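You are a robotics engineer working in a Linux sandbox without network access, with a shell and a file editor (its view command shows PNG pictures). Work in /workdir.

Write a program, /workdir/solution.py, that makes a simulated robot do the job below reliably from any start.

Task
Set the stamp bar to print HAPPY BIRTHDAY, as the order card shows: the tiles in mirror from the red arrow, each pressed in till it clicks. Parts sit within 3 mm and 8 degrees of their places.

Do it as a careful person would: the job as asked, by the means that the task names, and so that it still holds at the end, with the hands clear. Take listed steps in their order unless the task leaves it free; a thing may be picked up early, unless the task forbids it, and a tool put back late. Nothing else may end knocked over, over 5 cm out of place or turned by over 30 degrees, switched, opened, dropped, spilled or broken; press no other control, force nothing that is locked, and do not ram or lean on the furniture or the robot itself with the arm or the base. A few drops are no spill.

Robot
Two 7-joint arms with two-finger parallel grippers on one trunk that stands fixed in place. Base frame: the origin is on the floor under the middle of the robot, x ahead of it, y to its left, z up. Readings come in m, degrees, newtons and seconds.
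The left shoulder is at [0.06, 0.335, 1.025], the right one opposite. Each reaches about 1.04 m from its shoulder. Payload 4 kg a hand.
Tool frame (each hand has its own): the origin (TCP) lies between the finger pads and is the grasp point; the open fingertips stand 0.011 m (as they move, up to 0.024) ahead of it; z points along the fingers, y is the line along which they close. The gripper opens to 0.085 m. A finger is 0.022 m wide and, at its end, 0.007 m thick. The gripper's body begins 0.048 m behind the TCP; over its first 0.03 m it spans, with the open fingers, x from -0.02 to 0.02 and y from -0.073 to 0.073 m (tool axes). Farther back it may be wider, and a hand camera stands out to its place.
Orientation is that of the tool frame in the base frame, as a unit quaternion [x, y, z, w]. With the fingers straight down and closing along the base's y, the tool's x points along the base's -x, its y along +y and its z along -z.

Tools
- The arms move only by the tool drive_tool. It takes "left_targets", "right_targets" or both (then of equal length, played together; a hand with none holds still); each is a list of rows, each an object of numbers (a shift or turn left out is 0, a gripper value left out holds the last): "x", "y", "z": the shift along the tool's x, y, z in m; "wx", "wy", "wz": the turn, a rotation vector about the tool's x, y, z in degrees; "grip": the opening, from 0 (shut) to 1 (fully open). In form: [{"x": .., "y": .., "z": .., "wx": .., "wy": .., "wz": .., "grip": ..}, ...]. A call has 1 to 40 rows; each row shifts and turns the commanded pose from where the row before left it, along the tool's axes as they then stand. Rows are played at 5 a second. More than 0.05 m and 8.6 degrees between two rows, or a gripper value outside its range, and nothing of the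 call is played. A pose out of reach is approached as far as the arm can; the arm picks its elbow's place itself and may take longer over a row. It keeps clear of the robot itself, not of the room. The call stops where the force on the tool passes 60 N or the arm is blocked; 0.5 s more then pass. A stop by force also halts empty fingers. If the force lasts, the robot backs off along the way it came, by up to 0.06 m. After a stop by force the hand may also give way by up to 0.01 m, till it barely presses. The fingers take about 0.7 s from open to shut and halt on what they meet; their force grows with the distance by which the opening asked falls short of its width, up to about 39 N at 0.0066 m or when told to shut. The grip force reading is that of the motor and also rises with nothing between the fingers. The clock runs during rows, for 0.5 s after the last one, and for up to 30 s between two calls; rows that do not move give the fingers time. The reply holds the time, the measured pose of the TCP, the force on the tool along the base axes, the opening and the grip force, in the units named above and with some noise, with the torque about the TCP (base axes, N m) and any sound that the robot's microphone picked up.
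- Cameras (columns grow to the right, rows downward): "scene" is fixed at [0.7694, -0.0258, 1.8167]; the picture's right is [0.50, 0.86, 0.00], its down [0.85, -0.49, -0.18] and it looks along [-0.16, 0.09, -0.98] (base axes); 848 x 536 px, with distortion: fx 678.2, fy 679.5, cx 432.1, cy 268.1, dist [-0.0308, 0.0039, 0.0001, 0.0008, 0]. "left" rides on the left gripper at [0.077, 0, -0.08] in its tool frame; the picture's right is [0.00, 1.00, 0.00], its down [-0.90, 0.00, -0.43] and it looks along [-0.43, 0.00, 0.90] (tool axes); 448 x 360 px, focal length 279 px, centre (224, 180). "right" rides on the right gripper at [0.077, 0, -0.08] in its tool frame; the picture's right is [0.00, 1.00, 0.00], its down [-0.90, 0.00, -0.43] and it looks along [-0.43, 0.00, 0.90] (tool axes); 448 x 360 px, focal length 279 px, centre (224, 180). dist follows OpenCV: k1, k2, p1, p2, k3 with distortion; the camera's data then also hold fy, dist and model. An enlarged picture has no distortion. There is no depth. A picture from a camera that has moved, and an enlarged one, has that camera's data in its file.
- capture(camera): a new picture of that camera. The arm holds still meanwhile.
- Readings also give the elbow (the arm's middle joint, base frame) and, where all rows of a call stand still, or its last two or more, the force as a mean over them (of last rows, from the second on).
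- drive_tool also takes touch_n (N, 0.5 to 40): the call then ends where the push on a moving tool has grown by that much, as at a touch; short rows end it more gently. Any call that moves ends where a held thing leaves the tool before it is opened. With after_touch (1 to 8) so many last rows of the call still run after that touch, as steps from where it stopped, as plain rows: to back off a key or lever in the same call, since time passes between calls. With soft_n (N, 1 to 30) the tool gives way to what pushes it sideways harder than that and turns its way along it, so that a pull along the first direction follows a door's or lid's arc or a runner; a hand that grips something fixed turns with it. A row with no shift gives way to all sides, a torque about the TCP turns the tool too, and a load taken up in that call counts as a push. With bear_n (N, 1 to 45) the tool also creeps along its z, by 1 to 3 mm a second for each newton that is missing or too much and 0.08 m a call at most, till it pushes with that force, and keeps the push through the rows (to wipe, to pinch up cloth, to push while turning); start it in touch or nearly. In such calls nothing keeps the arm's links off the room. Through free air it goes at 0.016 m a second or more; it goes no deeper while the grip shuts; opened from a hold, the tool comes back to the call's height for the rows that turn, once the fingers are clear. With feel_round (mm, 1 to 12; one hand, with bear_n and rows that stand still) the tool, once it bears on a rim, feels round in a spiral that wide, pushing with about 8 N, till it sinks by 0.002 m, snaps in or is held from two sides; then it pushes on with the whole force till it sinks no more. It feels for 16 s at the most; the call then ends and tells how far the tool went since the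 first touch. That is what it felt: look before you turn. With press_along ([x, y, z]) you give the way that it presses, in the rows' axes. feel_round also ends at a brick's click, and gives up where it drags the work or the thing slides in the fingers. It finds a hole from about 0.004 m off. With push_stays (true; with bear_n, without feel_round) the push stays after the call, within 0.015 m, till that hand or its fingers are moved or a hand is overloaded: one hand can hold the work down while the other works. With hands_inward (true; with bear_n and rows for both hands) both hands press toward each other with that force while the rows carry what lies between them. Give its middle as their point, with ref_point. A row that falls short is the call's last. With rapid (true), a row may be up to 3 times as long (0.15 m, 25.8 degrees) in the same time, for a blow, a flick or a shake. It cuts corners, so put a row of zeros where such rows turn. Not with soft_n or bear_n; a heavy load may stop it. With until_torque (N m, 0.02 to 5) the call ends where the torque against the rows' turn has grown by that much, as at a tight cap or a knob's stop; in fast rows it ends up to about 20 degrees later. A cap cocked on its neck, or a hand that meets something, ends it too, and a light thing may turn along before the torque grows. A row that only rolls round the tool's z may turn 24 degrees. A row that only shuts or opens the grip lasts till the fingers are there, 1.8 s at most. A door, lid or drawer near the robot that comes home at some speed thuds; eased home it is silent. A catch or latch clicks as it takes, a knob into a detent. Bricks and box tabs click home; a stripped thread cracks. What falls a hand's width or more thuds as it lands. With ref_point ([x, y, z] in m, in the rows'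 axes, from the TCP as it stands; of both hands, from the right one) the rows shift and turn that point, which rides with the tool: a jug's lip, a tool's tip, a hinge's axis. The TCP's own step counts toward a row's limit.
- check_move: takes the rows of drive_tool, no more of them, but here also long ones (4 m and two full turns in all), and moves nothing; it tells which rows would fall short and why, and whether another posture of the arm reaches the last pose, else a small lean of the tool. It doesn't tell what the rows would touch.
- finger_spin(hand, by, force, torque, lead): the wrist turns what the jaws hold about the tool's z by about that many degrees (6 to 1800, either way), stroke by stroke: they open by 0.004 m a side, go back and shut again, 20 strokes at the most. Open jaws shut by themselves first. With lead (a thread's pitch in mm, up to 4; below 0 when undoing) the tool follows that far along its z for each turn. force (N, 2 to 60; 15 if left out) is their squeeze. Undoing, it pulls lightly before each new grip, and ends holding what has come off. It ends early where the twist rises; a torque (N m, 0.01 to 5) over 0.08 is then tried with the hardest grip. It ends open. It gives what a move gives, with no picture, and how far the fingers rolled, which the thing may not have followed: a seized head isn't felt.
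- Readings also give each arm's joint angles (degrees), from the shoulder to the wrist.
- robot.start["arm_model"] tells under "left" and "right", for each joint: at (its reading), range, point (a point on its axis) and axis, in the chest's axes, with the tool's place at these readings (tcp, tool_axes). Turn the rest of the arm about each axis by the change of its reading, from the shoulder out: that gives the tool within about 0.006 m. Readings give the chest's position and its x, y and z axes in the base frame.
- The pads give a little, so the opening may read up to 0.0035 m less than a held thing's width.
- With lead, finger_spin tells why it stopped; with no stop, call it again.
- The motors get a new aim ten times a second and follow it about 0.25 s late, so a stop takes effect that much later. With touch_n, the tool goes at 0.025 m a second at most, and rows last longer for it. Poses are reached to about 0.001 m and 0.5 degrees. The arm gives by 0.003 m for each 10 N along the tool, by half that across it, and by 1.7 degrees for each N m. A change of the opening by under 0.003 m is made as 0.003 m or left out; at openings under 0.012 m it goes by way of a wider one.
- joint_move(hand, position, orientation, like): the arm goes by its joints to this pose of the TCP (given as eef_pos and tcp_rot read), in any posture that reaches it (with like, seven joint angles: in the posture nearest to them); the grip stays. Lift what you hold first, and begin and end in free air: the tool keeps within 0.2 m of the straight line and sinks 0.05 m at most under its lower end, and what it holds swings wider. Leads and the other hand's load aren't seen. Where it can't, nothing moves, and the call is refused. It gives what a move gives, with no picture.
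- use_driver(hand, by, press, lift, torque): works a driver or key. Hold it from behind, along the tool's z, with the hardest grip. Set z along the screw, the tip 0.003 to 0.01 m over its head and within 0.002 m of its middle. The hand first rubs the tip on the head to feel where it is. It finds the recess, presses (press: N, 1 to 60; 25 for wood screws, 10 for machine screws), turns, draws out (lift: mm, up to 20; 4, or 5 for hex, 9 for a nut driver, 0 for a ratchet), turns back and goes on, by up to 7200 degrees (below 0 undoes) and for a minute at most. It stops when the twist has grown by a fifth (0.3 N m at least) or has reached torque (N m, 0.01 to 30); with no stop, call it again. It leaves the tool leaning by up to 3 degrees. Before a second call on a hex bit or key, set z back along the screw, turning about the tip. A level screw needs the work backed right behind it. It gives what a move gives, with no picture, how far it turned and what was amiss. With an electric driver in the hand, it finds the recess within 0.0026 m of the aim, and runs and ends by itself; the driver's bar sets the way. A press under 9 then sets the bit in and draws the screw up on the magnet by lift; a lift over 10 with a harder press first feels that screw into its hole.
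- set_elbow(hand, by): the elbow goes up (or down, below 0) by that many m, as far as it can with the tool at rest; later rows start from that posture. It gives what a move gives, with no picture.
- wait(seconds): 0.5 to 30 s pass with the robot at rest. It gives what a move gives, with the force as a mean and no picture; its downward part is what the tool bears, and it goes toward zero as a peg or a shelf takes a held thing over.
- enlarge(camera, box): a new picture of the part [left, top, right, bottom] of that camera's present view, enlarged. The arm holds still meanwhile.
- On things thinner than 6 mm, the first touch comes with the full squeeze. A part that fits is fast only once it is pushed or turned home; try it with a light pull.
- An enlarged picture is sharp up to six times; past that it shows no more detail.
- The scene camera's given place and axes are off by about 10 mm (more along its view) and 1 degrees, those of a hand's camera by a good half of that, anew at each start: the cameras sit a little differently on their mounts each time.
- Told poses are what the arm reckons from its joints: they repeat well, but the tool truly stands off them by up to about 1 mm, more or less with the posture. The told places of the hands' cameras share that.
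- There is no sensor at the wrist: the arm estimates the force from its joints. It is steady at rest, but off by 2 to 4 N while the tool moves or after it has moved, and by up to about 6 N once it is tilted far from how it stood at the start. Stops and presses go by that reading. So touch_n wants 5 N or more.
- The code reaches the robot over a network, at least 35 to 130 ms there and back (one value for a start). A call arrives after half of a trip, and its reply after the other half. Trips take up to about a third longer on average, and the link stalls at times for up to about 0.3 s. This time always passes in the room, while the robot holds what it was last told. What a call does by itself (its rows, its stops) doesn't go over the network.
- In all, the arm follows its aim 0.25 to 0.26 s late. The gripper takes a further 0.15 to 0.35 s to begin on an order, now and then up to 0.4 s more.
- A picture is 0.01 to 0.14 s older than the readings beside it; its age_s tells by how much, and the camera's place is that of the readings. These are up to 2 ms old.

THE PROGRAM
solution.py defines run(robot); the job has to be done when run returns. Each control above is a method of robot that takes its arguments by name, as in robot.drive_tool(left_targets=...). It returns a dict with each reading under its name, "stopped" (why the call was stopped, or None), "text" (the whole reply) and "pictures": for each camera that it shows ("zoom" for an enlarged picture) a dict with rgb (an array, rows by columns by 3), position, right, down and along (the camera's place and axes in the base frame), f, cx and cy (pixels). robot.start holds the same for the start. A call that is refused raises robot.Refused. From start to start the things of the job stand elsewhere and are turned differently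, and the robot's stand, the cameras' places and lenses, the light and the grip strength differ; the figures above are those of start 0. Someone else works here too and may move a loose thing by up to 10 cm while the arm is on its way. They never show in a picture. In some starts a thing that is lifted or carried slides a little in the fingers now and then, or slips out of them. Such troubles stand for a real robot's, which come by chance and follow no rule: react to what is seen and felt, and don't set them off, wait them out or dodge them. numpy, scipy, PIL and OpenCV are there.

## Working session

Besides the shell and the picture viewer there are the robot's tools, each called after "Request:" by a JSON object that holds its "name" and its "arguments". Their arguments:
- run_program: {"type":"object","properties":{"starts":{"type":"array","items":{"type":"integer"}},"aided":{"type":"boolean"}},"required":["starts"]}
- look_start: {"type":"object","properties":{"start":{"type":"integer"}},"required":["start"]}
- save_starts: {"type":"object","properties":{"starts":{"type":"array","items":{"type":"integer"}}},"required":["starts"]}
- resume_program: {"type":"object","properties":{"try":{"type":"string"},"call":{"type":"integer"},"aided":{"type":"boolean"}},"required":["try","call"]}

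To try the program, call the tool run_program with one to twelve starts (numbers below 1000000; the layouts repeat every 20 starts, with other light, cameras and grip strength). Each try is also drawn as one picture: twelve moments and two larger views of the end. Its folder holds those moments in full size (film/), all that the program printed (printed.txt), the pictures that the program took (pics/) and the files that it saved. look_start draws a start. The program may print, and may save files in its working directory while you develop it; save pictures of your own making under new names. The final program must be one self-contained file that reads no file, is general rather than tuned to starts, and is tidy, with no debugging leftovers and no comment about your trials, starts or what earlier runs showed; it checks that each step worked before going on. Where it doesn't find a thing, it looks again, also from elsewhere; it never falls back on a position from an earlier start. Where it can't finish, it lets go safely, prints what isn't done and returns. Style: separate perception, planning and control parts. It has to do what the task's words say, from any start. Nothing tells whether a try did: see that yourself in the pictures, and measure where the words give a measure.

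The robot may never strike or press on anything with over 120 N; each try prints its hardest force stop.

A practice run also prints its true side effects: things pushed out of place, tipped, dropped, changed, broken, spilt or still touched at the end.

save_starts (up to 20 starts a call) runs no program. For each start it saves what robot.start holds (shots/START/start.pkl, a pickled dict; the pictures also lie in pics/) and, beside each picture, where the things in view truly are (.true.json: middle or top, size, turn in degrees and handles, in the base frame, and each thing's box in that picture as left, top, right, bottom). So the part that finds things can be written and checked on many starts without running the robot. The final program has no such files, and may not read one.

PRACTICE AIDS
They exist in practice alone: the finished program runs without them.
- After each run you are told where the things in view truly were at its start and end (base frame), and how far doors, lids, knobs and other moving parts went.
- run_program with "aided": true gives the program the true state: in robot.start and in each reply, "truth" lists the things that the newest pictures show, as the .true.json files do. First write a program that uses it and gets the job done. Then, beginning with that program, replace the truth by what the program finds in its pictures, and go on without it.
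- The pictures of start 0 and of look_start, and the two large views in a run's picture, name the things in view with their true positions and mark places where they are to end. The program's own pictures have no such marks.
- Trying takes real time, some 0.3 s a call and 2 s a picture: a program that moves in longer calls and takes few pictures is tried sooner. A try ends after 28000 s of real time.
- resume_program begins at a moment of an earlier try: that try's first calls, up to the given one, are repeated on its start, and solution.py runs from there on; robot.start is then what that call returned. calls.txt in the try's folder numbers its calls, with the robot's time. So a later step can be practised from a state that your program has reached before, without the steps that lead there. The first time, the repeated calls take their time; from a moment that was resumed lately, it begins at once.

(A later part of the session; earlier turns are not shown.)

```bash
cd /workdir; cat src/00_head.py src/10_views.py src/11_bar.py
```

```text
"""Set the stamp bar to print HAPPY BIRTHDAY.

The hand cameras survey the table and are calibrated on the bar's slots. Each
tile is then found, read, gripped by its ends, lined up over its slot by eye and
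pressed home. A tile that lies on its side, or that the hand cannot take straight
to its slot, is first set down on a free spot and taken again.

Poses are 4x4 matrices in the base frame; lengths are in m and angles in degrees.
"""
import contextlib
import copy
import functools
import itertools
from dataclasses import dataclass, field, replace

import cv2
import numpy as np
from scipy import ndimage
from scipy.optimize import least_squares
from scipy.spatial import ConvexHull, cKDTree
from scipy.spatial.transform import Rotation

# =============================================================================
# The parts
# =============================================================================

MM = 0.001
X, Y, Z = np.eye(3)
HEART = "*"
TEXT = "HAPPY" + HEART + "BIRTHDAY"
TABLE_Z = 0.76                                 # nominal; measured from the bar
WORK_AREA = np.array([[0.20, -0.66], [0.93, 0.66]])

# Tile frame: origin in the middle of the face under the letter, z out of that
# face, y toward the letter's top. Boxes are (low corner, high corner).
TILE_BODY = np.array([[-10.0, -13.5, -13.0], [10.0, 13.5, 0.0]]) * MM
TILE_FOOT = np.array([[-7.0, -9.0, -20.0], [7.0, 9.0, -13.0]]) * MM
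TILE_RELIEF = np.array([[-7.4, -10.4, 0.0], [7.4, 10.4, 2.0]]) * MM
TILE_MIDDLE = np.array([0.0, 0.0, -9.0]) * MM
EDGE_RADIUS = 0.7 * MM
STROKE_RADIUS = 1.1 * MM

# Letters as seen on a tile (in mirror): polylines x0, y0, x1, y1, ... in mm.
STEM = [6.25, -9.2, 6.25, 9.2]
GLYPHS = {
    "A": [[-6.25, -9.2, 0, 9.2, 6.25, -9.2], [-4.2, -3.4, 4.2, -3.4]],
    "B": [STEM + [0.3, 9.2, -3.3, 7.8, -4.7, 4.8, -3.3, 1.7, 0.3, 0.4],
          [6.25, 0.4, -0.3, 0.4, -4.3, -1, -5.9, -4.4, -4.3, -7.8, -0.3, -9.2, 6.25, -9.2]],
    "D": [STEM + [1.2, 9.2, -2.3, 8, -5, 4.6, -6, 0, -5, -4.6, -2.3, -8, 1.2, -9.2, 6.25, -9.2]],
    "E": [[-6.25, -9.2] + STEM + [-6.25, 9.2], [6.25, 0, -3.7, 0]],
    "H": [STEM, [-6.25, -9.2, -6.25, 9.2], [-6.25, 0, 6.25, 0]],
    "I": [[0, -9.2, 0, 9.2], [-3.4, 9.2, 3.4, 9.2], [-3.4, -9.2, 3.4, -9.2]],
    "L": [[-6.25, -9.2] + STEM],
    "M": [STEM + [0, -1.8, -6.25, 9.2, -6.25, -9.2]],
    "P": [STEM + [0, 9.2, -3.6, 8.2, -5.7, 5.7, -5.7, 2.6, -3.6, 0.1, 0, -0.9, 6.25, -0.9]],
    "R": [STEM + [0, 9.2, -3.4, 8.2, -5.5, 5.9, -5.5, 3.1, -3.4, 0.8, 0, -0.2, 6.25, -0.2],
          [0, -0.2, -6.25, -9.2]],
    "T": [[0, -9.2, 0, 9.2], [-6.25, 9.2, 6.25, 9.2]],
    "V": [[-6.25, 9.2, 0, -9.2, 6.25, 9.2]],
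    "Y": [[-6.25, 9.2, 0, 0, 6.25, 9.2], [0, 0, 0, -9.2]],
    HEART: [[0, -6.6, -6.1, 1, -6.1, 4.4, -3.4, 6.3, 0, 2.9, 3.4, 6.3, 6.1, 4.4, 6.1, 1, 0, -6.6]],
}
HALF_TURN_ALIKE = "HI"

# Bar frame: origin in the middle of its top, x toward the red arrow, z up. A tile
# that is set right has the same axes.
BAR_BOX = np.array([[-172.5, -23.0, -19.0], [172.5, 23.0, 0.0]]) * MM
SLOT_PITCH = 21.5 * MM
SLOT_X = SLOT_PITCH * ((len(TEXT) - 1) / 2.0 - np.arange(len(TEXT)))
SLOT_MOUTH = np.array([17.4, 21.4]) * MM
ARROW_SPOTS = np.array([[x, y, 0.0] for x in (160.0, 164.0) for y in (-2.0, 2.0)]) * MM
SEATED_Z = 13.0 * MM                           # tile origin over the bar's top, when home

# The hands
HANDS = ("left", "right")
SIDES = (1.0, -1.0)
FULL_OPENING = 0.085
FINGERTIP = 0.0235                             # ahead of the TCP, at a tile's width
LENS_PLACE = np.array([0.077, 0.0, -0.08])     # of a hand's camera, in the tool's frame
PICTURE = np.array([448.0, 360.0])


# =============================================================================
# Geometry
# =============================================================================

def unit(v):
    return v / np.maximum(np.linalg.norm(v, axis=-1, keepdims=True), 1e-12)


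def pose_of(position=(0.0, 0.0, 0.0), axes=np.eye(3)):
    pose = np.eye(4)
    pose[:3, :3] = axes
    pose[:3, 3] = position
    return pose


def rotation(vector):
    """Matrix of a rotation vector in radians."""
    return cv2.Rodrigues(np.asarray(vector, float))[0]


def rotation_vector(axes):
    return Rotation.from_matrix(axes).as_rotvec()


def about(axis, degrees):
    return rotation(np.radians(degrees) * axis)


def inverse(pose):
    return pose_of(-pose[:3, :3].T @ pose[:3, 3], pose[:3, :3].T)


def carry(pose, points):
    """Points given in the frame of a pose, in the frame that the pose is given in."""
    return points @ pose[:3, :3].T + pose[:3, 3]


def shifted(pose, shift):
    return pose_of(pose[:3, 3] + shift, pose[:3, :3])


def nudged(pose, step):
    """The pose after a shift (step[:3]) and a turn (step[3:], radians) along its own axes."""
    return pose @ pose_of(step[:3], rotation(step[3:]))


def angle_between(a, b):
    return np.degrees(np.arccos(np.clip(unit(a) @ unit(b), -1.0, 1.0)))


def gap_between(a, b):
    """Distance and angle from one pose to another."""
    cosine = (np.trace(a[:3, :3].T @ b[:3, :3]) - 1.0) / 2.0
    return np.linalg.norm(a[:3, 3] - b[:3, 3]), np.degrees(np.arccos(np.clip(cosine, -1.0, 1.0)))


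def fingers_down(yaw=0.0, pitch=0.0):
    """Tool axes. At yaw 0 the camera is on the robot's side; pitch turns it to look back."""
    return about(Z, yaw) @ np.diag([-1.0, 1.0, -1.0]) @ about(Y, pitch)


def corners(box):
    return np.array(list(itertools.product(*box.T)))


def grown(box, margin):
    return box + np.array([[-1.0], [1.0]]) * margin


def box_distance(box, points):
    """Signed distance of points to a box."""
    excess = np.maximum(box[0] - points, points - box[1])
    return np.linalg.norm(np.maximum(excess, 0.0), axis=-1) + np.minimum(excess.max(axis=-1), 0.0)


def hidden_by(box, points, eye):
    """Which of the points the box hides from the eye."""
    ray = eye - points
    ray = np.where(np.abs(ray) < 1e-9, 1e-9, ray)
    a, b = (box[0] - points) / ray, (box[1] - points) / ray
    enter, leave = np.minimum(a, b).max(axis=1), np.maximum(a, b).min(axis=1)
    return (enter < leave) & (leave > 0.0) & (enter < 1.0)


# =============================================================================
# Perception: pictures and edge fitting
# =============================================================================

@dataclass
class Camera:
    """What has been learnt about one hand camera."""
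    mount: np.ndarray = field(default_factory=lambda: np.eye(4))    # true pose in the told one
    cast: np.ndarray = field(default_factory=lambda: np.zeros(2))   # log red/green, blue/green of grey

    def learn_cast(self, views):
        colour = np.concatenate([cv2.blur(v.rgb, (5, 5))[:220:4, ::4].reshape(-1, 3) for v in views])
        logs = np.log(colour + 12.0)
        tint = logs[:, [0, 2]] - logs[:, [1]]
        grey = (np.abs(tint) < 0.15).all(axis=1) & (colour.max(axis=1) < 245) & (colour[:, 1] > 90)
        if grey.sum() > 50:
            self.cast = np.median(tint[grey], axis=0)


class View:
    """One undistorted picture and the place it was taken from."""

    def __init__(self, picture, camera):
        axes = np.column_stack([picture["right"], picture["down"], picture["along"]])
        self.told = pose_of(picture["position"], Rotation.from_matrix(axes).as_matrix())
        self.camera = camera
        self.rgb = np.asarray(picture["rgb"])
        self.f = float(picture["f"])
        self.centre = np.array([picture["cx"], picture["cy"]]) - 0.5
        self.size = np.array(self.rgb.shape[1::-1])
        self.blockers = []                     # (pose, box) of things known to be in the way

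    @property
    def pose(self):
        return self.told @ self.camera.mount

    @property
    def eye(self):
        return self.pose[:3, 3]

    def moved(self, shift):
        other = copy.copy(self)
        other.told = shifted(self.told, shift)
        return other

    def hide_tile(self, pose):
        self.blockers += [(pose, grown(box, MM)) for box in (TILE_BODY, TILE_FOOT, TILE_RELIEF)]

    def colour(self):
        return cv2.GaussianBlur(self.rgb.astype(np.float32), (0, 0), 0.9)

    def tints(self, colour):
        """Log red/green and blue/green of colours, free of the camera's cast."""
        logs, unburnt = np.log(colour + 12.0), np.clip((255.0 - colour[..., 1]) / 55.0, 0.0, 1.0)
        return (logs[..., 0] - logs[..., 1] - float(self.camera.cast[0]) * unburnt,
                logs[..., 2] - logs[..., 1] - float(self.camera.cast[1]) * unburnt)

    def pinkness(self, colour):
        """Above 0 for pink and red; 0 or less for grey, wood, blue and green."""
        red, blue = self.tints(colour)
        return np.minimum(np.minimum(red, red + 1.5 * blue), 2.0 * red - 1.2 * blue)

    def pale_pink(self, colour):
        """Whether colours may be a tile's body: in any light, next to wood, or burnt out."""
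        red, blue = self.tints(colour)
        return ((red > 0.015) & (red < 0.5) & (red + blue > 0.0) & (blue < red + 0.1)) | (colour.min(axis=-1) > 225)

    def project(self, points):
        local = carry(inverse(self.pose), points)
        return local[..., :2] / np.maximum(local[..., 2:], 1e-3) * self.f + self.centre

    def shows(self, pixels, border=1.0):
        return ((pixels >= border) & (pixels <= self.size - 1 - border)).all(axis=-1)

    def unblocked(self, points):
        free = np.ones(len(points), bool)
        for pose, box in self.blockers:
            back = inverse(pose)
            free &= ~hidden_by(box, carry(back, points), carry(back, self.eye))
        return free

    def at_height(self, pixels, z):
        """Where the rays through the pixels meet a level plane."""
        flat = (np.asarray(pixels, float) - self.centre) / self.f
        rays = np.concatenate([flat, np.ones(flat.shape[:-1] + (1,))], axis=-1) @ self.pose[:3, :3].T
        return self.eye + rays * ((z - self.eye[2]) / np.minimum(rays[..., 2:], -1e-3))

    def sample(self, pixels):
        grid = np.asarray(pixels, np.float32).reshape(len(pixels), -1, 2)
        values = cv2.remap(self.colour, grid, None, cv2.INTER_LINEAR, borderMode=cv2.BORDER_REPLICATE)
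        return values.reshape(pixels.shape[:-1] + (3,))

    def homography(self, plane):
        """Takes (x, y, 1) on the z = 0 plane of a pose to pixels."""
        local = inverse(self.pose) @ plane
        lens = np.array([[self.f, 0, self.centre[0]], [0, self.f, self.centre[1]], [0, 0, 1]])
        return lens @ local[:3, [0, 1, 3]]

    def flatten(self, image, plane, low, step, shape):
        """The image as it lies on a plane: columns along x, rows along y, from the point low."""
        grid = np.array([[step, 0, low[0]], [0, step, low[1]], [0, 0, 1]])
        return cv2.warpPerspective(image, self.homography(plane) @ grid, tuple(shape),
                                   flags=cv2.INTER_LINEAR | cv2.WARP_INVERSE_MAP)


@functools.cache
def clear_of_fingers():
    """The part of a wide picture that the open fingers leave free."""
    mask = np.ones(PICTURE[::-1].astype(int), np.uint8)
    finger = np.array([[86, 216], [126, 216], [126, 280], [76, 360], [0, 360], [0, 280]])
    for outline in (finger, finger * [-1, 1] + [448, 0]):
        cv2.fillPoly(mask, [outline.astype(np.int32)], 0)
    return mask


DARK_INSIDE, OUTLINE, CREASE = range(3)


@dataclass
class Edges:
    """Points on a thing's visible edges, each with the way out across its edge."""
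    points: np.ndarray
    across: np.ndarray
    kind: np.ndarray

    @classmethod
    def seen_from(cls, eye, points, along, outward, kind):
        across = unit(np.cross(along, eye - points))
        across *= np.where(np.sum(across * outward, axis=1) < 0, -1.0, 1.0)[:, None]
        return cls(points, across, np.broadcast_to(kind, len(points)))

    @classmethod
    def joined(cls, parts):
        return cls(*(np.concatenate(column) for column in zip(*((p.points, p.across, p.kind) for p in parts))))

    def only(self, keep):
        return Edges(self.points[keep], self.across[keep], self.kind[keep])

    def moved(self, pose):
        return Edges(carry(pose, self.points), self.across @ pose[:3, :3].T, self.kind)


@dataclass
class Matches:
    """Edge points of a thing, each with the plane through the camera that it was seen in."""
    view: View
    points: np.ndarray
    planes: np.ndarray
    weights: np.ndarray
    kind: np.ndarray
    rise: np.ndarray            # 1 where the picture gets brighter outward, -1 where darker
    pixel: float = MM           # size of a pixel at the thing
    bleed: float = 0.0          # how far bright parts spread into dark ones

    def misses(self, pose):
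        local = carry(inverse(self.view.pose) @ pose, self.points)
        return np.sum(local * self.planes, axis=1) - self.rise * self.bleed


def match_edges(view, model, pose, reach):
    """Looks across each edge of the model, up to reach either way, for its like in the picture."""
    edges = model(carry(inverse(pose), view.eye))
    world = edges.moved(pose)
    pixels = view.project(world.points)
    keep = view.shows(pixels, 2.0) & view.unblocked(world.points)
    edges, world, pixels = edges.only(keep), world.only(keep), pixels[keep]
    if len(pixels) == 0:
        return Matches(view, edges.points, edges.points, np.zeros(0), edges.kind, np.zeros(0))
    per_mm = view.project(world.points + MM * world.across) - pixels
    scale = np.median(np.linalg.norm(per_mm, axis=1))
    normals = unit(per_mm)
    span = max(reach / MM * scale, 1.6)
    step = max(0.7, span / 12.0)
    count = int(np.ceil(span / step)) + 2
    offsets = np.arange(-count, count + 1) * step
    colour = view.sample(pixels[:, None] + normals[:, None] * offsets[None, :, None])
    level = colour[..., 1].mean(axis=1, keepdims=True) + 25.0
    slope = (colour[:, 2:] - colour[:, :-2]) / (2.0 * min(step, 1.2) * level[..., None])
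    green, less_pink = slope[..., 1], np.maximum(slope[..., 1] - slope[..., 0], 0.0)
    kind = edges.kind[:, None]
    response = np.where(kind == DARK_INSIDE, np.maximum(green, 0.0),
                        np.abs(green) + np.where(kind == OUTLINE, less_pink, 0.0))
    left, middle, right = response[:, :-2], response[:, 1:-1], response[:, 2:]
    nearness = np.exp(-0.5 * (offsets[2:-2] / (0.7 * span)) ** 2)
    merit = np.where((middle > left) & (middle >= right), middle / (middle + 0.05) * nearness, 0.0)
    rows, best = np.arange(len(pixels)), merit.argmax(axis=1)
    a, b, c = left[rows, best], middle[rows, best], right[rows, best]
    offset = offsets[2:-2][best] + 0.5 * step * np.clip((c - a) / np.maximum(2 * b - a - c, 1e-9), -1, 1)
    weights = np.where(merit[rows, best] > 0, b ** 2 / (b ** 2 + 0.02 ** 2), 0.0)
    target = (pixels + normals * offset[:, None] - view.centre) / view.f
    planes = unit(np.column_stack([normals, -np.sum(normals * target, axis=1)]))
    rise = np.tanh(green[rows, best + 1] / 0.1)
    return Matches(view, edges.points, planes, weights, edges.kind, rise, MM / scale)


def fit_pose(views, model, pose, reaches, prior=None, slack=(0.03, 0.03, 0.03, 0.5, 0.5, 0.5)):
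    """Pulls a model's pose onto the edges in the views; returns it with the last matches.

    slack tells how far the pose may plausibly lie from the prior, along and about its axes.
    """
    prior = pose if prior is None else prior
    stiffness = (0.6 * MM / np.asarray(slack)) ** 2
    for reach in reaches:
        found = [match_edges(view, model, pose, reach * MM) for view in views]
        for tolerance in (0.5 * reach * MM, 0.25 * reach * MM):
            back = inverse(pose) @ prior
            normal = np.diag(np.concatenate([stiffness, np.full(len(found), 10.0)]))
            pull = normal @ np.concatenate([back[:3, 3], cv2.Rodrigues(back[:3, :3])[0][:, 0],
                                            [0.4 * m.pixel - m.bleed for m in found]])
            for k, m in enumerate(found):
                planes = m.planes @ (m.view.pose[:3, :3].T @ pose[:3, :3])
                rows = np.hstack([planes, np.cross(m.points, planes), -np.outer(m.rise, np.eye(len(found))[k])])
                misses = m.misses(pose)
                weights = m.weights / (1.0 + (misses / max(tolerance, 1.2 * m.pixel)) ** 2) ** 2
                normal += rows.T @ (rows * weights[:, None])
                pull -= rows.T @ (weights * misses)
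            step = np.linalg.solve(normal, pull)
            pose = nudged(pose, step[:6])
            for m, change in zip(found, step[6:]):
                m.bleed = np.clip(m.bleed + change, -0.5 * m.pixel, 1.5 * m.pixel)
    return pose, found


def support(found, pose, kinds, tolerance=0.45 * MM):
    """Share of the expected edge points of these kinds that the pictures bear out, and their number."""
    hits = np.concatenate([
        (m.weights * np.exp(-(m.misses(pose) / max(tolerance, m.pixel)) ** 4))[np.isin(m.kind, kinds)] for m in found])
    return (hits.mean() if len(hits) else 0.0), len(hits)


def polygon_samples(outline, spacing, inset):
    """Points along an anticlockwise outline in z = 0, with the ways along and out of it."""
    points, along = [], []
    for a, b in zip(outline, np.roll(outline, -1, axis=0)):
        length = np.linalg.norm(b - a)
        for s in np.linspace(inset, length - inset, max(2, round(length / spacing))):
            points.append([*(a + (b - a) * s / length), 0.0])
            along.append([*((b - a) / length), 0.0])
    return np.array(points), np.array(along), np.cross(along, Z)


def rectangle(half):
    return np.array([[1, -1], [1, 1], [-1, 1], [-1, -1]]) * np.asarray(half)


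# =============================================================================
# Perception: the bar, and the cameras' mounts
# =============================================================================

SLOT_EDGES = polygon_samples(rectangle(SLOT_MOUTH / 2), 2.0 * MM, 1.5 * MM)
LEVEL_SLACK = (5 * MM, 5 * MM, 0.2 * MM, 0.002, 0.002, 0.02)      # for a bar that may have slid over the table


def seat_in_bar(slot):
    """Pose in the bar's frame of a tile that is home in that slot."""
    return pose_of([SLOT_X[slot], 0.0, SEATED_Z])


def bar_model(filled=()):
    """Edge model of the bar: the mouths of its empty slots and the letters in the filled ones."""
    points, along, outward = SLOT_EDGES
    empty = [k for k in range(len(TEXT)) if k not in filled]
    mouths = (points[None] + SLOT_X[empty, None, None] * X).reshape(-1, 3)
    along, outward = np.tile(along, (len(empty), 1)), np.tile(outward, (len(empty), 1))

    def model(eye):
        edges = Edges.seen_from(eye, mouths, along, outward, DARK_INSIDE)
        letters = []
        for k in filled:
            seat = seat_in_bar(k)
            local_eye = eye - seat[:3, 3]
            edges = edges.only(~hidden_by(grown(TILE_BODY, 1.5 * MM), edges.points - seat[:3, 3], local_eye))
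            letter = glyph_edges(TEXT[k], local_eye)
            letters.append(letter.only(slice(None, None, 3)).moved(seat))
        return Edges.joined([edges] + letters)

    return model


def comb_template(yaw, step):
    """Zero-mean pattern of the bright bar with its dark slots, turned by yaw."""
    half = np.abs(about(Z, yaw)[:2, :2]) @ (BAR_BOX[1, :2] + 2 * MM)
    x, y = np.meshgrid(*(np.arange(-n, n + 1) * step for n in np.ceil(half / step)))
    local = np.stack([x, y], axis=-1) @ about(Z, yaw)[:2, :2]
    slot = np.clip(np.round((SLOT_X[0] - local[..., 0]) / SLOT_PITCH), 0, len(TEXT) - 1).astype(int)
    off_x, off_y = np.abs(local[..., 0] - SLOT_X[slot]), np.abs(local[..., 1])
    on_bar = (np.abs(local) < BAR_BOX[1, :2] - 3 * MM).all(axis=-1)
    dark = (off_x < SLOT_MOUTH[0] / 2) & (off_y < SLOT_MOUTH[1] / 2)
    bright = on_bar & ~dark
    rib = bright & (off_y < SLOT_MOUTH[1] / 2)
    pattern = bright / bright.sum() + rib / rib.sum() - 2.0 * dark / dark.sum()
    return pattern.astype(np.float32)


def arrow_redness(view, bar):
    """How red the bar is where its arrow should be; 0 if that is out of the picture."""
    spots = carry(bar, ARROW_SPOTS)
    pixels = view.project(spots)
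    if not (view.shows(pixels) & view.unblocked(spots)).all():
        return 0.0
    red, _ = view.tints(view.sample(pixels))
    return float(np.median(red))


def search_bar(view, top_z, yaws, area):
    """The pose, with its middle in the area, at which the empty bar's pattern best fits a wide view."""
    step, pad = 2.0 * MM, 0.18
    low = area[0] - pad
    shape = np.ceil((area[1] - area[0] + 2 * pad) / step).astype(int)
    plane = pose_of([0.0, 0.0, top_z])
    grey = np.log(view.colour.min(axis=2) + 20.0)
    detail = np.clip(grey - cv2.GaussianBlur(grey, (0, 0), 6.0), -0.5, 0.5) * clear_of_fingers()
    flat = view.flatten(detail.astype(np.float32), plane, low, step, shape)
    best, rim = (None, -np.inf), round(pad / step)
    for yaw in yaws:
        response = cv2.filter2D(flat, -1, comb_template(yaw, step), borderType=cv2.BORDER_CONSTANT)
        _, strength, _, cell = cv2.minMaxLoc(response[rim:-rim, rim:-rim])
        if strength > best[1]:
            best = (pose_of([*(area[0] + np.array(cell) * step), top_z], about(Z, yaw)), strength)
    return best[0]


def fit_bar(views, bar, filled=(), reaches=(4, 3, 2, 1.2, 0.8), slack=(0.03, 0.03, 0.01, 0.003, 0.01, 0.2)):
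    """Refines the bar's pose: (pose, matches, share of its edges that were found)."""
    pose, found = fit_pose(views, bar_model(filled), bar, reaches, slack=slack)
    share, count = support(found, pose, [DARK_INSIDE], 0.6 * MM)
    return pose, found, share if count >= 30 else 0.0


def fit_empty_bar(view, rough):
    """Like fit_bar, from a pose that may be whole slots off; None unless an end of the row settles that."""
    rough, _, _ = fit_bar([view], rough)
    fits = [fit_bar([view], rough @ pose_of(k * SLOT_PITCH * X), reaches=(2, 1.2, 0.8)) for k in range(-2, 3)]
    merits = np.array([(share - 0.5) * len(found[0].points) for _, found, share in fits])
    second, first = np.argsort(merits)[-2:]
    return fits[first] if fits[first][2] > 0.7 and merits[first] > merits[second] + 5.0 else None


def find_bar(views, top_z):
    """The empty bar's pose from wide views, or None."""
    best = (None, 0.0)
    for view in views:
        if fit := fit_empty_bar(view, search_bar(view, top_z, np.arange(0.0, 180.0, 3.0), WORK_AREA)):
            pose, found, share = fit
            for turned in (pose, pose @ pose_of(axes=about(Z, 180.0))):
                if arrow_redness(view, turned) > 0.15 and share * len(found[0].points) > best[1]:
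                    best = (turned, share * len(found[0].points))
    return best[0]


def bar_confirmed(view, bar, filled, found):
    """Whether the view shows the arrow or set letters in their places, and not just slots, which are all alike."""
    on_letters = found[0].points[:, 2] > MM
    misses = np.abs(found[0].misses(bar))[on_letters]
    if len(misses) >= 10:
        return np.mean(found[0].weights[on_letters] * (misses < max(0.7 * MM, found[0].pixel))) > 0.6
    return not filled and arrow_redness(view, bar) > 0.15


def bar_from_tiles(wide, close, tiles, filled, top_z):
    """The pose of a partly set bar, from tiles in a close view that may be some of its own; or None."""
    best = (None, 0.7)
    for tile, slot, turn in itertools.product(tiles, filled, (0.0, 180.0)):
        if tile.letter == TEXT[slot] and tile.tilt < 15.0 and (turn == 0.0 or tile.letter in HALF_TURN_ALIKE):
            axes = about(Z, turn + np.degrees(np.arctan2(tile.pose[1, 0], tile.pose[0, 0])))
            seat = pose_of(close.at_height(close.project(tile.pose[:3, 3]), top_z + SEATED_Z), axes)
            pose, _, _ = fit_bar([close], seat @ inverse(seat_in_bar(slot)), filled, slack=LEVEL_SLACK)
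            pose, _, share = fit_bar([wide, close], pose, filled, slack=LEVEL_SLACK)
            best = max(best, (pose, share), key=lambda entry: entry[1])
    return best[0]


def sight_bar(view, bar):
    """The empty bar's matches in one wide view, from a pose that is right to a few centimetres; or None."""
    yaws = np.degrees(np.arctan2(bar[1, 0], bar[0, 0])) + np.arange(-4.0, 5.0, 2.0)
    fit = fit_empty_bar(view, search_bar(view, bar[2, 3], yaws, bar[:2, 3] + [[-0.04], [0.04]]))
    return fit[1][0] if fit else None


def calibrate(camera, sightings, bar, top=None):
    """Sets a camera's mount so that its sightings of the bar agree; returns the bar's pose.

    top is a point of the bar's top that the hand has touched, if there is one.
    """
    spread = np.array([6 * MM] * 3 + [np.radians(0.7)] * 3)
    trust = [np.sqrt(m.weights / max(m.weights.sum(), 150.0)) / (0.001 * np.linalg.norm(m.view.eye - bar[:3, 3]))
             for m in sightings]

    def misses(x):
        camera.mount = nudged(np.eye(4), x[6:] * spread)
        pose = nudged(bar, x[:6] * spread)
        height = (pose[2, 3] - TABLE_Z + BAR_BOX[0, 2]) / (6 * MM)
        if top is not None:
            height = carry(inverse(pose), top)[2] / (0.2 * MM)
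        plausible = [*x[6:], *(pose[:2, 2] / np.radians(1.0)), height]
        return np.concatenate([m.misses(pose) * t for m, t in zip(sightings, trust)] + [plausible, 0.1 * x[:6]])

    x = np.zeros(12)
    for _ in range(2):
        x = least_squares(misses, x, max_nfev=8).x
        misses(x)
        pose = nudged(bar, x[:6] * spread)
        trust = [t / np.sqrt(1.0 + (m.misses(pose) / (1.5 * MM)) ** 2) for m, t in zip(sightings, trust)]
    return pose
```

```bash
cd /workdir; cat src/12_tiles.py
```

```text
# =============================================================================
# Perception: tiles
# =============================================================================

GLYPH_STEP, GLYPH_HALF = 0.1 * MM, 16.0 * MM
GLARE = 0.08 * MM                              # a tile looks this much larger all round


@functools.cache
def glyph_field(letter):
    """Distance from the letter's strokes (below 0 within them) on a grid over the tile's face."""
    ticks = np.arange(-GLYPH_HALF, GLYPH_HALF + GLYPH_STEP / 2, GLYPH_STEP)
    grid = np.stack(np.meshgrid(ticks, ticks), axis=-1)
    distance = np.full(grid.shape[:2], np.inf)
    for line in GLYPHS[letter]:
        nodes = np.reshape(line, (-1, 2)) * MM
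        for a, b in zip(nodes, nodes[1:]):
            share = np.clip((grid - a) @ (b - a) / ((b - a) @ (b - a)), 0.0, 1.0)
            distance = np.minimum(distance, np.linalg.norm(grid - a - share[..., None] * (b - a), axis=-1))
    return (distance - STROKE_RADIUS).astype(np.float32)


def glyph_distance(letter, points):
    field_ = glyph_field(letter)
    index = np.clip(np.round((points[..., :2] + GLYPH_HALF) / GLYPH_STEP).astype(int), 0, len(field_) - 1)
    return field_[index[..., 1], index[..., 0]]


def relief_clearance(letter, points, eye):
    """How far the rays from the eye through the points pass from the raised letter."""
    ray = eye - points
    ray = ray / np.where(np.abs(ray[:, 2:]) < 1e-4, 1e-4, ray[:, 2:])
    heights = np.linspace(0.0, TILE_RELIEF[1, 2], 4)
    return glyph_distance(letter, points[:, None] + ray[:, None] * (heights - points[:, 2:])[..., None]).min(axis=1)


@functools.cache
def glyph_outline(letter):
    """Points on the sides of the letter's strokes, with the ways along and out of them."""
    points, along = [], []
    for line in GLYPHS[letter]:
        nodes = np.reshape(line, (-1, 2)) * MM
        for a, b in zip(nodes, nodes[1:]):
            way = np.append(unit(b - a), 0.0)
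            count = max(2, round(np.linalg.norm(b - a) / MM))
            for share, side in itertools.product((np.arange(count) + 0.5) / count, (-1, 1)):
                points.append(np.append(a + share * (b - a), 0.0))
                along.append(side * way)
            points += [np.append(a, 0.0), np.append(b, 0.0)]
            along += [np.cross(way, Z), np.cross(Z, way)]
    outward = np.cross(along, Z)
    points = np.array(points) + STROKE_RADIUS * outward
    keep = glyph_distance(letter, points + 0.8 * MM * outward) > 0.68 * MM
    return points[keep], np.array(along)[keep], outward[keep]


def glyph_edges(letter, eye):
    """Where the raised letter stands out against the tile's face."""
    points, along, outward = glyph_outline(letter)
    wall_seen = np.sum((eye - points) * outward, axis=1) > 0
    points = points + np.where(wall_seen, 0.0, TILE_RELIEF[1, 2])[:, None] * Z
    beside = points + 0.7 * MM * outward
    behind = beside - (eye - beside) * (beside[:, 2:] / max(eye[2], 1e-4))
    keep = (relief_clearance(letter, beside, eye) > 0.3 * MM) & (unit(eye)[2] > 0.3)
    keep &= (np.abs(behind[:, :2]) < TILE_BODY[1, :2]).all(axis=1)
    return Edges.seen_from(eye, points, along, outward, DARK_INSIDE).only(keep)


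def box_edge_samples(box, spacing):
    """Points on the axes of a box's rounded edges, with the way along and the two faces that meet there."""
    core, axes, rows = grown(box, -EDGE_RADIUS), np.eye(3), []
    for i, a, b in itertools.product(range(3), (0, 1), (0, 1)):
        j, k = (i + 1) % 3, (i + 2) % 3
        count = max(3, round((core[1, i] - core[0, i]) / spacing))
        for s in np.linspace(core[0, i] + 0.8 * MM, core[1, i] - 0.8 * MM, count):
            point = s * axes[i] + core[a, j] * axes[j] + core[b, k] * axes[k]
            rows.append([point, axes[i], (2 * a - 1) * axes[j], (2 * b - 1) * axes[k]])
    return np.array(rows)


@functools.cache
def block_samples(spacing):
    foot = box_edge_samples(TILE_FOOT, spacing)
    foot = foot[np.maximum(foot[:, 2, 2], foot[:, 3, 2]) < 0.5]
    return box_edge_samples(TILE_BODY, spacing), foot


def block_edges(eye, spacing=1.2 * MM):
    """The visible edges of a tile's body and foot."""
    parts = []
    for samples, other in zip(block_samples(spacing), (TILE_FOOT, TILE_BODY)):
        points, along, first, second = samples.transpose(1, 0, 2)
        sight = unit(eye - points)
        facing = np.stack([np.sum(sight * first, axis=1), np.sum(sight * second, axis=1)])
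        kind = np.where(facing.min(axis=0) > 0, CREASE, OUTLINE)
        edges = Edges.seen_from(eye, points, along, first + second, kind)
        way_out = np.where(kind[:, None] == CREASE, unit(first + second), edges.across)
        edges.points = points + (EDGE_RADIUS + GLARE) * way_out
        keep = (facing.max(axis=0) > 0) & ((kind == OUTLINE) | (facing.min(axis=0) > 0.12))
        keep &= ~hidden_by(other, edges.points, eye)
        parts.append(edges.only(keep))
    return Edges.joined(parts)


def tile_model(letter):
    """Edge model of a tile; with no letter, of its body and foot alone."""
    def model(eye):
        block = block_edges(eye)
        if letter is None or unit(eye)[2] < 0.3:
            return block.only(~hidden_by(TILE_RELIEF, block.points, eye))
        block = block.only((relief_clearance(letter, block.points, eye) > 0.5 * MM) | (block.points[:, 2] < -2 * MM))
        return Edges.joined([block, glyph_edges(letter, eye)])
    return model


@functools.cache
def face_samples():
    """Points on the tile's faces, away from their edges, with the faces' normals."""
    points, normals = [], []
    for box, i, side in itertools.product((TILE_BODY, TILE_FOOT), range(3), (0, 1)):
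        ticks = [np.linspace(lo + 1.5 * MM, hi - 1.5 * MM, round((hi - lo) / (2.5 * MM))) for lo, hi in box.T]
        ticks[i] = [box[side, i]]
        face = list(itertools.product(*ticks))
        points += face
        normals += [(2 * side - 1) * np.eye(3)[i]] * len(face)
    points, normals = np.array(points), np.array(normals)
    outside = np.minimum(*(box_distance(b, points + 0.5 * MM * normals) for b in (TILE_BODY, TILE_FOOT))) > 0
    return points[outside], normals[outside]


def colours_at(view, pose, points):
    """The colours at those of a thing's points that the view shows, and which they are."""
    world = carry(pose, points)
    pixels = view.project(world)
    shown = view.shows(pixels) & view.unblocked(world)
    return (view.sample(pixels[shown]) if shown.any() else np.zeros((0, 3))), shown


def pink_share(views, pose):
    """Share of the tile's bare faces that look pale pink (or are burnt out white)."""
    points, normals = face_samples()
    votes = []
    for view in views:
        eye = carry(inverse(pose), view.eye)
        seen = np.sum(unit(eye - points) * normals, axis=1) > 0.2
        for box in (TILE_BODY, TILE_FOOT, grown(TILE_RELIEF, 0.5 * MM)):
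            seen &= ~hidden_by(box, points + 0.1 * MM * normals, eye)
        colour, _ = colours_at(view, pose, points[seen])
        votes.append(view.pale_pink(colour))
    votes = np.concatenate(votes)
    return votes.mean() if len(votes) else 0.0


def relief_redness(views, pose):
    """How much redder than the body the raised letter is; None if no view shows it."""
    grid = np.array(list(itertools.product(np.linspace(-6.5, 6.5, 9), np.linspace(-9.5, 9.5, 11), [1.2]))) * MM
    values = []
    for view in views:
        seen = ~hidden_by(grown(TILE_BODY, 0.5 * MM), grid, carry(inverse(pose), view.eye))
        colour, _ = colours_at(view, pose, grid[seen])
        if len(colour) > 40:
            values.append(np.percentile(view.pinkness(colour), 85))
    return max(values) if values else None


def read_letter(views, pose):
    """The letter on a tile at this pose: (letter, pose turned to suit it, likeness, lead over the next)."""
    grid = np.array(list(itertools.product(np.linspace(-8.8, 8.8, 30), np.linspace(-12, 12, 40), [0.0]))) * MM
    half_turn = np.array([-1.0, -1.0, 1.0])
    likeness, weight = {}, 0.0
    for view in views:
        eye = carry(inverse(pose), view.eye)
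        colour, shown = colours_at(view, pose, grid)
        if unit(eye)[2] < 0.4 or shown.mean() < 0.8:
            continue
        redness = view.tints(colour)[0]
        redness = np.minimum(redness, np.percentile(redness, 85))
        weight += unit(eye)[2] ** 2
        for letter, turned in itertools.product(GLYPHS, (False, True)):
            if not (turned and letter in HALF_TURN_ALIKE):
                flip = half_turn if turned else 1.0
                ink = np.clip(0.5 - relief_clearance(letter, grid[shown] * flip, eye * flip) / MM, 0.0, 1.0)
                score = unit(ink - ink.mean()) @ unit(redness - redness.mean())
                likeness[letter, turned] = likeness.get((letter, turned), 0.0) + score * unit(eye)[2] ** 2
    if not likeness:
        return None, pose, 0.0, 0.0
    first, second = sorted(likeness, key=likeness.get, reverse=True)[:2]
    pose = pose @ pose_of(axes=about(Z, 180.0 * first[1]))
    return first[0], pose, likeness[first] / weight, (likeness[first] - likeness[second]) / weight


@dataclass(eq=False)
class Tile:
    pose: np.ndarray
    letter: str = None          # None while its face has not been read
    quality: float = 0.0
    checked: bool = False       # seen from two places, close up

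    @property
    def middle(self):
        return carry(self.pose, TILE_MIDDLE)

    @property
    def tilt(self):
        return angle_between(self.pose[:3, 2], Z)

    @property
    def lowest(self):
        return lowest_point(self.pose)


TILE_CORNERS = np.vstack([corners(box) for box in (TILE_BODY, TILE_FOOT, TILE_RELIEF)])


def lowest_point(pose):
    return carry(pose, TILE_CORNERS)[:, 2].min()


def settle_tile(views, pose, letter, reaches=(2.5, 1.6, 1.0, 0.7), **limits):
    """Fits a tile from a rough pose, reads it and rates the fit; None if it is no tile."""
    pose, found = fit_pose(views, tile_model(letter), pose, reaches, **limits)
    if pink_share(views, pose) < 0.6:
        return None
    read, turned, likeness, lead = read_letter(views, pose)
    if read is not None and likeness > 0.5 and (read != letter or gap_between(turned, pose)[1] > 90):
        letter = read
        pose, found = fit_pose(views, tile_model(letter), turned, (1.6, 1.0, 0.7))
        read, turned, likeness, lead = read_letter(views, pose)
    outline, count = support(found, pose, [OUTLINE])
    crease, _ = support(found, pose, [CREASE], 0.6 * MM)
    pink = pink_share(views, pose)
    if read is not None:
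        strokes, _ = support(found, pose, [DARK_INSIDE])
        good = (read == letter and gap_between(turned, pose)[1] < 90 and likeness > 0.8 and lead > 0.02
                and strokes > 0.55 and outline > 0.25 and pink > 0.75)
        return Tile(pose, letter, 0.2 + (likeness + strokes + outline + 0.3 * crease) / 3.3) if good else None
    redness = relief_redness(views, pose)
    quality = (2.0 * outline + 0.5 * crease + pink) / 3.5
    good = count > 45 and quality > 0.72 and pink > 0.88 and (redness is None or redness > 0.25)
    return Tile(pose, letter, quality) if good else None


def spread_of(points):
    """Middle of a plane point set, and the matrix that stretches a round set to its shape."""
    values, vectors = np.linalg.eigh(np.cov(points.T))
    return points.mean(axis=0), vectors @ np.diag(np.sqrt(np.maximum(values, 1e-12))) @ vectors.T


def signature(points):
    """Rings-by-sectors histogram of a point set that has been made round."""
    radius, angle = np.linalg.norm(points, axis=1), np.arctan2(points[:, 1], points[:, 0])
    counts = np.histogram2d(radius, angle, (10, 72), ((0.0, 3.0), (-np.pi, np.pi)))[0]
    counts = ndimage.gaussian_filter(counts, (0.6, 1.8), mode=("constant", "wrap"))
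    counts = counts / np.sqrt(np.arange(10) + 1.0)[:, None]
    counts -= 0.7 * counts.mean(axis=1, keepdims=True)
    return counts / np.linalg.norm(counts)


@functools.cache
def glyph_signature(letter):
    rows, columns = np.nonzero(glyph_field(letter)[::2, ::2] < 0.3 * MM)
    points = np.column_stack([columns, rows]) * 2 * GLYPH_STEP - GLYPH_HALF
    middle, shape = spread_of(points)
    return middle, shape, np.fft.rfft(signature((points - middle) @ np.linalg.inv(shape)))


def letter_guesses(view, pixels, z):
    """Rough (letter, pose) pairs for a red blob that may be a letter at about height z."""
    spot = view.at_height(pixels.mean(axis=0), z)
    sight = unit(view.eye - spot)
    facing = rotation(unit(np.cross(Z, sight)) * np.radians(angle_between(Z, sight)))
    rays = view.at_height(pixels, z) - view.eye
    points = ((rays * ((spot - view.eye) @ sight / (rays @ sight))[:, None] + view.eye - spot) @ facing)[:, :2]
    middle, shape = spread_of(points)
    seen = np.fft.rfft(signature((points - middle) @ np.linalg.inv(shape)))
    ranked = []
    for letter in GLYPHS:
        _, own_shape, own = glyph_signature(letter)
        likeness = np.fft.irfft(seen * np.conj(own)).sum(axis=0)
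        for sector in np.nonzero((likeness >= np.roll(likeness, 1)) & (likeness > np.roll(likeness, -1)))[0]:
            warp = shape @ about(Z, 5.0 * sector)[:2, :2] @ np.linalg.inv(own_shape)
            large, small = np.linalg.svd(warp)[1]
            if likeness[sector] > 0.6 and 0.85 < large < 1.25 and small > 0.4:
                ranked.append((likeness[sector], letter, warp))
    for _, letter, warp in sorted(ranked, key=lambda entry: -entry[0])[:2]:
        u, (large, small), vt = np.linalg.svd(warp)
        lean = np.sqrt(1.0 - (small / large) ** 2) * vt[1]
        columns = [np.vstack([warp / large, sign * lean]) for sign in (1.0, -1.0)]
        options = [facing @ np.column_stack([c[:, 0], c[:, 1], np.cross(c[:, 0], c[:, 1])]) for c in columns]
        options.sort(key=lambda axes: -axes[2, 2])
        level = about(Z, np.degrees(np.arctan2(*(options[0][1::-1, 0] + options[0][:2, 1] * [-1, 1]))))
        for axes in [level] * bool(options[0][2, 2] > 0.8) + options:
            yield letter, pose_of(spot - axes @ np.append(glyph_signature(letter)[0], MM), axes)


def tiles_by_letter(view, z):
    """Tiles whose letter shows in the view; z is roughly the height of the letters."""
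    pink = view.pinkness(view.colour).astype(np.float32)
    tiles, tried = [], []
    for level in (0.3, 0.2, 0.45):
        count, labels, stats, middles = cv2.connectedComponentsWithStats((pink > level).astype(np.uint8))
        for k in range(1, count):
            spot = view.at_height(middles[k], z)
            per_mm = view.f * MM / np.linalg.norm(spot - view.eye)
            area = stats[k, cv2.CC_STAT_AREA] / per_mm ** 2
            whole = view.shows(np.array([stats[k, :2], stats[k, :2] + stats[k, 2:4] - 1])).all()
            known = any(np.linalg.norm(view.project(t.pose[:3, 3]) - middles[k]) < 10 * per_mm for t in tiles)
            again = any(np.linalg.norm(spot - s) < 0.6 * MM and 0.7 < area / a < 1.4 for s, a in tried)
            if known or again or not whole or not 30 < area < 300 or stats[k, 2:4].max() > 32 * per_mm:
                continue
            tried.append((spot, area))
            pixels = np.argwhere(labels == k)[:, ::-1]
            best = None
            for letter, pose in letter_guesses(view, pixels, z):
                tile = settle_tile([view], pose, letter)
                if tile and tile.letter and (best is None or tile.quality > best.quality):
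                    best = tile
                if best and best.quality > 1.08:
                    break
            tiles += [best] if best else []
    return tiles


@functools.cache
def resting_axes():
    """A spread of the ways a tile can lie, leaving out those that differ by a half turn of the letter."""
    ways = [about(Z, yaw) @ about(X, flip) for flip in (0, 180) for yaw in range(0, 180, 12)]
    for lean in [about(Y, 90), about(X, 90), about(X, 55), about(Y, 62), about(X, 25), about(Y, 28)]:
        ways += [about(Z, yaw) @ lean for yaw in range(0, 360, 12)]
    return ways


def tiles_by_shape(view, table_z, known):
    """Tiles that show no letter, found by the edges of their body and foot."""
    spot = view.at_height(view.size / 2.0, table_z + 0.011)
    per_mm = view.f * MM / np.linalg.norm(spot - view.eye)
    shrink = min(1.0, 1.0 / per_mm)
    small = cv2.resize(view.colour, None, fx=shrink, fy=shrink, interpolation=cv2.INTER_AREA)
    pink = view.pinkness(small)
    pale = view.pale_pink(small).astype(np.float32)
    tinted = ((pink > 0.04) & (small[..., 1] > 25)).astype(np.float32)
    for tile in known:
        hull = cv2.convexHull(np.round(view.project(carry(tile.pose, TILE_CORNERS)) * shrink).astype(np.int32))
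        for mask in (pale, tinted):
            cv2.fillConvexPoly(mask, hull, 0.0)
    room = (cv2.blur(pale, (13, 13)) > 0.6) & (cv2.blur(tinted, (31, 31)) > 0.02)
    if not room.any():
        return []
    channels = np.dstack([np.log(small[..., 1] + 25.0), 2.0 * np.clip(pink, 0.0, 0.15)]).astype(np.float32)
    dx, dy = cv2.Sobel(channels, -1, 1, 0) / 8.0, cv2.Sobel(channels, -1, 0, 1) / 8.0
    strongest = (dx ** 2 + dy ** 2).argmax(axis=2)[..., None]
    dx, dy = np.take_along_axis(dx, strongest, 2)[..., 0], np.take_along_axis(dy, strongest, 2)[..., 0]
    size, way, pad = np.hypot(dx, dy), np.arctan2(dy, dx), 40
    layers = []
    for k in range(12):
        layer = (size / (size + 0.03) * np.cos(way - np.pi * k / 12) ** 12).astype(np.float32)
        layers.append(np.pad(0.5 * (layer + cv2.dilate(layer, np.ones((3, 3)))), pad))
    height, width = room.shape
    ranked = []
    for axes in resting_axes():
        pose = pose_of(spot - axes @ TILE_MIDDLE, axes)
        edges = block_edges(carry(inverse(pose), view.eye), 4.0 * MM).moved(pose)
        edges = edges.only(edges.kind == OUTLINE)
        pixels = view.project(edges.points)
        normals = view.project(edges.points + MM * edges.across) - pixels
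        bins = np.round(np.arctan2(normals[:, 1], normals[:, 0]) * 12 / np.pi).astype(int) % 12
        offsets = np.clip(np.round((pixels - view.project(spot)) * shrink).astype(int), -pad, pad) + pad
        total = sum(layers[k][v:v + height, u:u + width] for k, (u, v) in zip(bins, offsets)) * room
        _, score, _, place = cv2.minMaxLoc(total)
        ranked.append((score / (len(bins) + 4.0), axes, (np.array(place) + 0.5) / shrink - 0.5))
    tiles = []
    for score, axes, pixel in sorted(ranked, key=lambda entry: -entry[0])[:8]:
        if score > 0.3:
            pose = pose_of(view.at_height(pixel, spot[2]) - axes @ TILE_MIDDLE, axes)
            tiles.append(settle_tile([view], pose, None, (3.0, 2.2, 1.5, 1.0, 0.7)))
    return [tile for tile in tiles if tile]


def distinct(tiles):
    """The best of each group of sightings that are of one tile."""
    kept = []
    for tile in sorted(tiles, key=lambda t: -t.quality):
        if all(np.linalg.norm(tile.middle - other.middle) > 0.015 for other in kept):
            kept.append(tile)
    return kept


def tiles_in(view, table_z):
    """The tiles in an enlarged view. The card's printed letters are left out: they lie too low."""
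    def standing(tiles):
        return [t for t in tiles if -0.006 < t.lowest - table_z < 0.045]

    tiles = standing(tiles_by_letter(view, table_z + 0.021))
    return distinct(tiles + standing(tiles_by_shape(view, table_z, tiles)))


def triangulated(views, guesses, table_z):
    """The tiles that two views agree on, from guesses at them. The first view's place may be slightly off."""
    tiles = []
    for guess in guesses:
        model = tile_model(guess.letter)
        pose, _ = fit_pose(views, model, guess.pose, (4.0, 2.5, 1.6))
        first, last = (fit_pose([v], model, pose, (1.6, 1.0), slack=(0.2 * MM,) * 3 + (0.003,) * 3)[0] for v in views)
        disagreement = np.clip(last[:3, 3] - first[:3, 3], -1.5 * MM, 1.5 * MM)
        tile = settle_tile([views[0].moved(disagreement), views[1]], last, guess.letter, (1.6, 1.0, 0.7))
        if tile and tile.lowest > table_z - 0.005:
            tile.checked = True
            tiles.append(tile)
    return distinct(tiles)


def height_in_slot(view, seat, letter):
    """How far a tile stands over its seat; None if the view does not show that letter there."""
    pose, found = fit_pose([view], tile_model(letter), seat, (2.5, 1.6, 1.0, 0.7),
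                           slack=(0.03 * MM, 0.03 * MM, 0.01, 0.003, 0.003, 0.02))
    share, count = support(found, pose, [DARK_INSIDE], 0.6 * MM)
    return carry(inverse(seat), pose[:3, 3])[2] if share > 0.6 and count > 20 else None


def centred(tool):
    """A tool's pose in a tile's frame, once the shut pads have squared the tile and drawn it to their middle."""
    closing = np.round(tool[:3, 1])
    return pose_of(tool[:3, 3] * (1.0 - np.abs(closing)), rotation(np.cross(tool[:3, 1], closing)) @ tool[:3, :3])


def grasp_seen(view, tool, expected, letter):
    """The tool's pose in the frame of the tile that it holds, or None if the view shows no such tile.

    One view tells little of distance, so the tile is taken to sit as expected unless it has clearly slid.
    """
    def fitted(shift_x, shift_z, turn, play, twist):
        pivot = pose_of(0.8 * FINGERTIP * Z)
        slide = pivot @ pose_of([shift_x * MM, 0.0, shift_z * MM], about(Y, turn)) @ inverse(pivot)
        slack = np.abs(expected[:3, :3]) @ [[play, 0.002], [0.2 * MM, twist], [play, 0.002]]
        pose, found = fit_pose([view], tile_model(letter), tool @ slide @ inverse(expected), (3.0, 2.0, 1.2, 0.8, 0.8),
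                               slack=slack.T.ravel())
        share, count = support(found, pose, [OUTLINE, CREASE, DARK_INSIDE])
        return inverse(pose) @ tool, share * (count > 40 and pink_share([view], pose) > 0.7)

    view.blockers = []
    seen, share = fitted(0, 0, 0, 0.25 * MM, 0.008)
    if share < 0.68 or gap_between(inverse(seen), inverse(expected))[0] > 1.2 * MM:
        slides = [(0, 0, 0), (0, 4, 0), (0, -4, 0), (3, 2, 0), (-3, -2, 0), (0, 8, 0),
                  *itertools.product((0,), (0, 4), (12, -12, 25, -25, 40, -40))]
        other, rival = max((fitted(*slide, 1.5 * MM, 0.1) for slide in slides), key=lambda entry: entry[1])
        seen, share = (other, rival) if rival > share + 0.06 else (seen, share)
    return seen if share > 0.5 else None


def pink_spots(view, table_z):
    """Places on the table that look pink in a wide view and are worth a closer look."""
    colour = cv2.GaussianBlur(view.colour, (0, 0), 1.0)
    pink = view.pinkness(colour)
    red, blue = view.tints(colour)
    cloth = cv2.morphologyEx(((pink > 0.2) & (blue > 0.2)).astype(np.uint8), cv2.MORPH_OPEN, np.ones((9, 9)))
    wood = ((blue < -0.12) & (red > 0.05) & (pink < 0.0) & (colour[..., 1] > 50)).astype(np.uint8)
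    other = cv2.dilate(cloth | cv2.morphologyEx(wood, cv2.MORPH_OPEN, np.ones((2, 2))), np.ones((9, 9)))
    grey = np.log(colour[..., 1] + 20.0)
    edged = cv2.morphologyEx(grey, cv2.MORPH_GRADIENT, np.ones((15, 15))) > 0.35
    strength = (pink * (colour[..., 1] + 8.0) * (1 - other) * edged * clear_of_fingers()).astype(np.float32)
    pixels = np.argwhere((strength >= cv2.dilate(strength, np.ones((9, 9)))) & (strength > 6.5))[:, ::-1]
    spots = view.at_height(pixels[view.shows(pixels, 12.0)], table_z + 0.018)
    within = ((spots[:, :2] > WORK_AREA[0]) & (spots[:, :2] < WORK_AREA[1])).all(axis=1)
    return spots[within & (np.linalg.norm(spots - view.eye, axis=1) < 0.62)]
```

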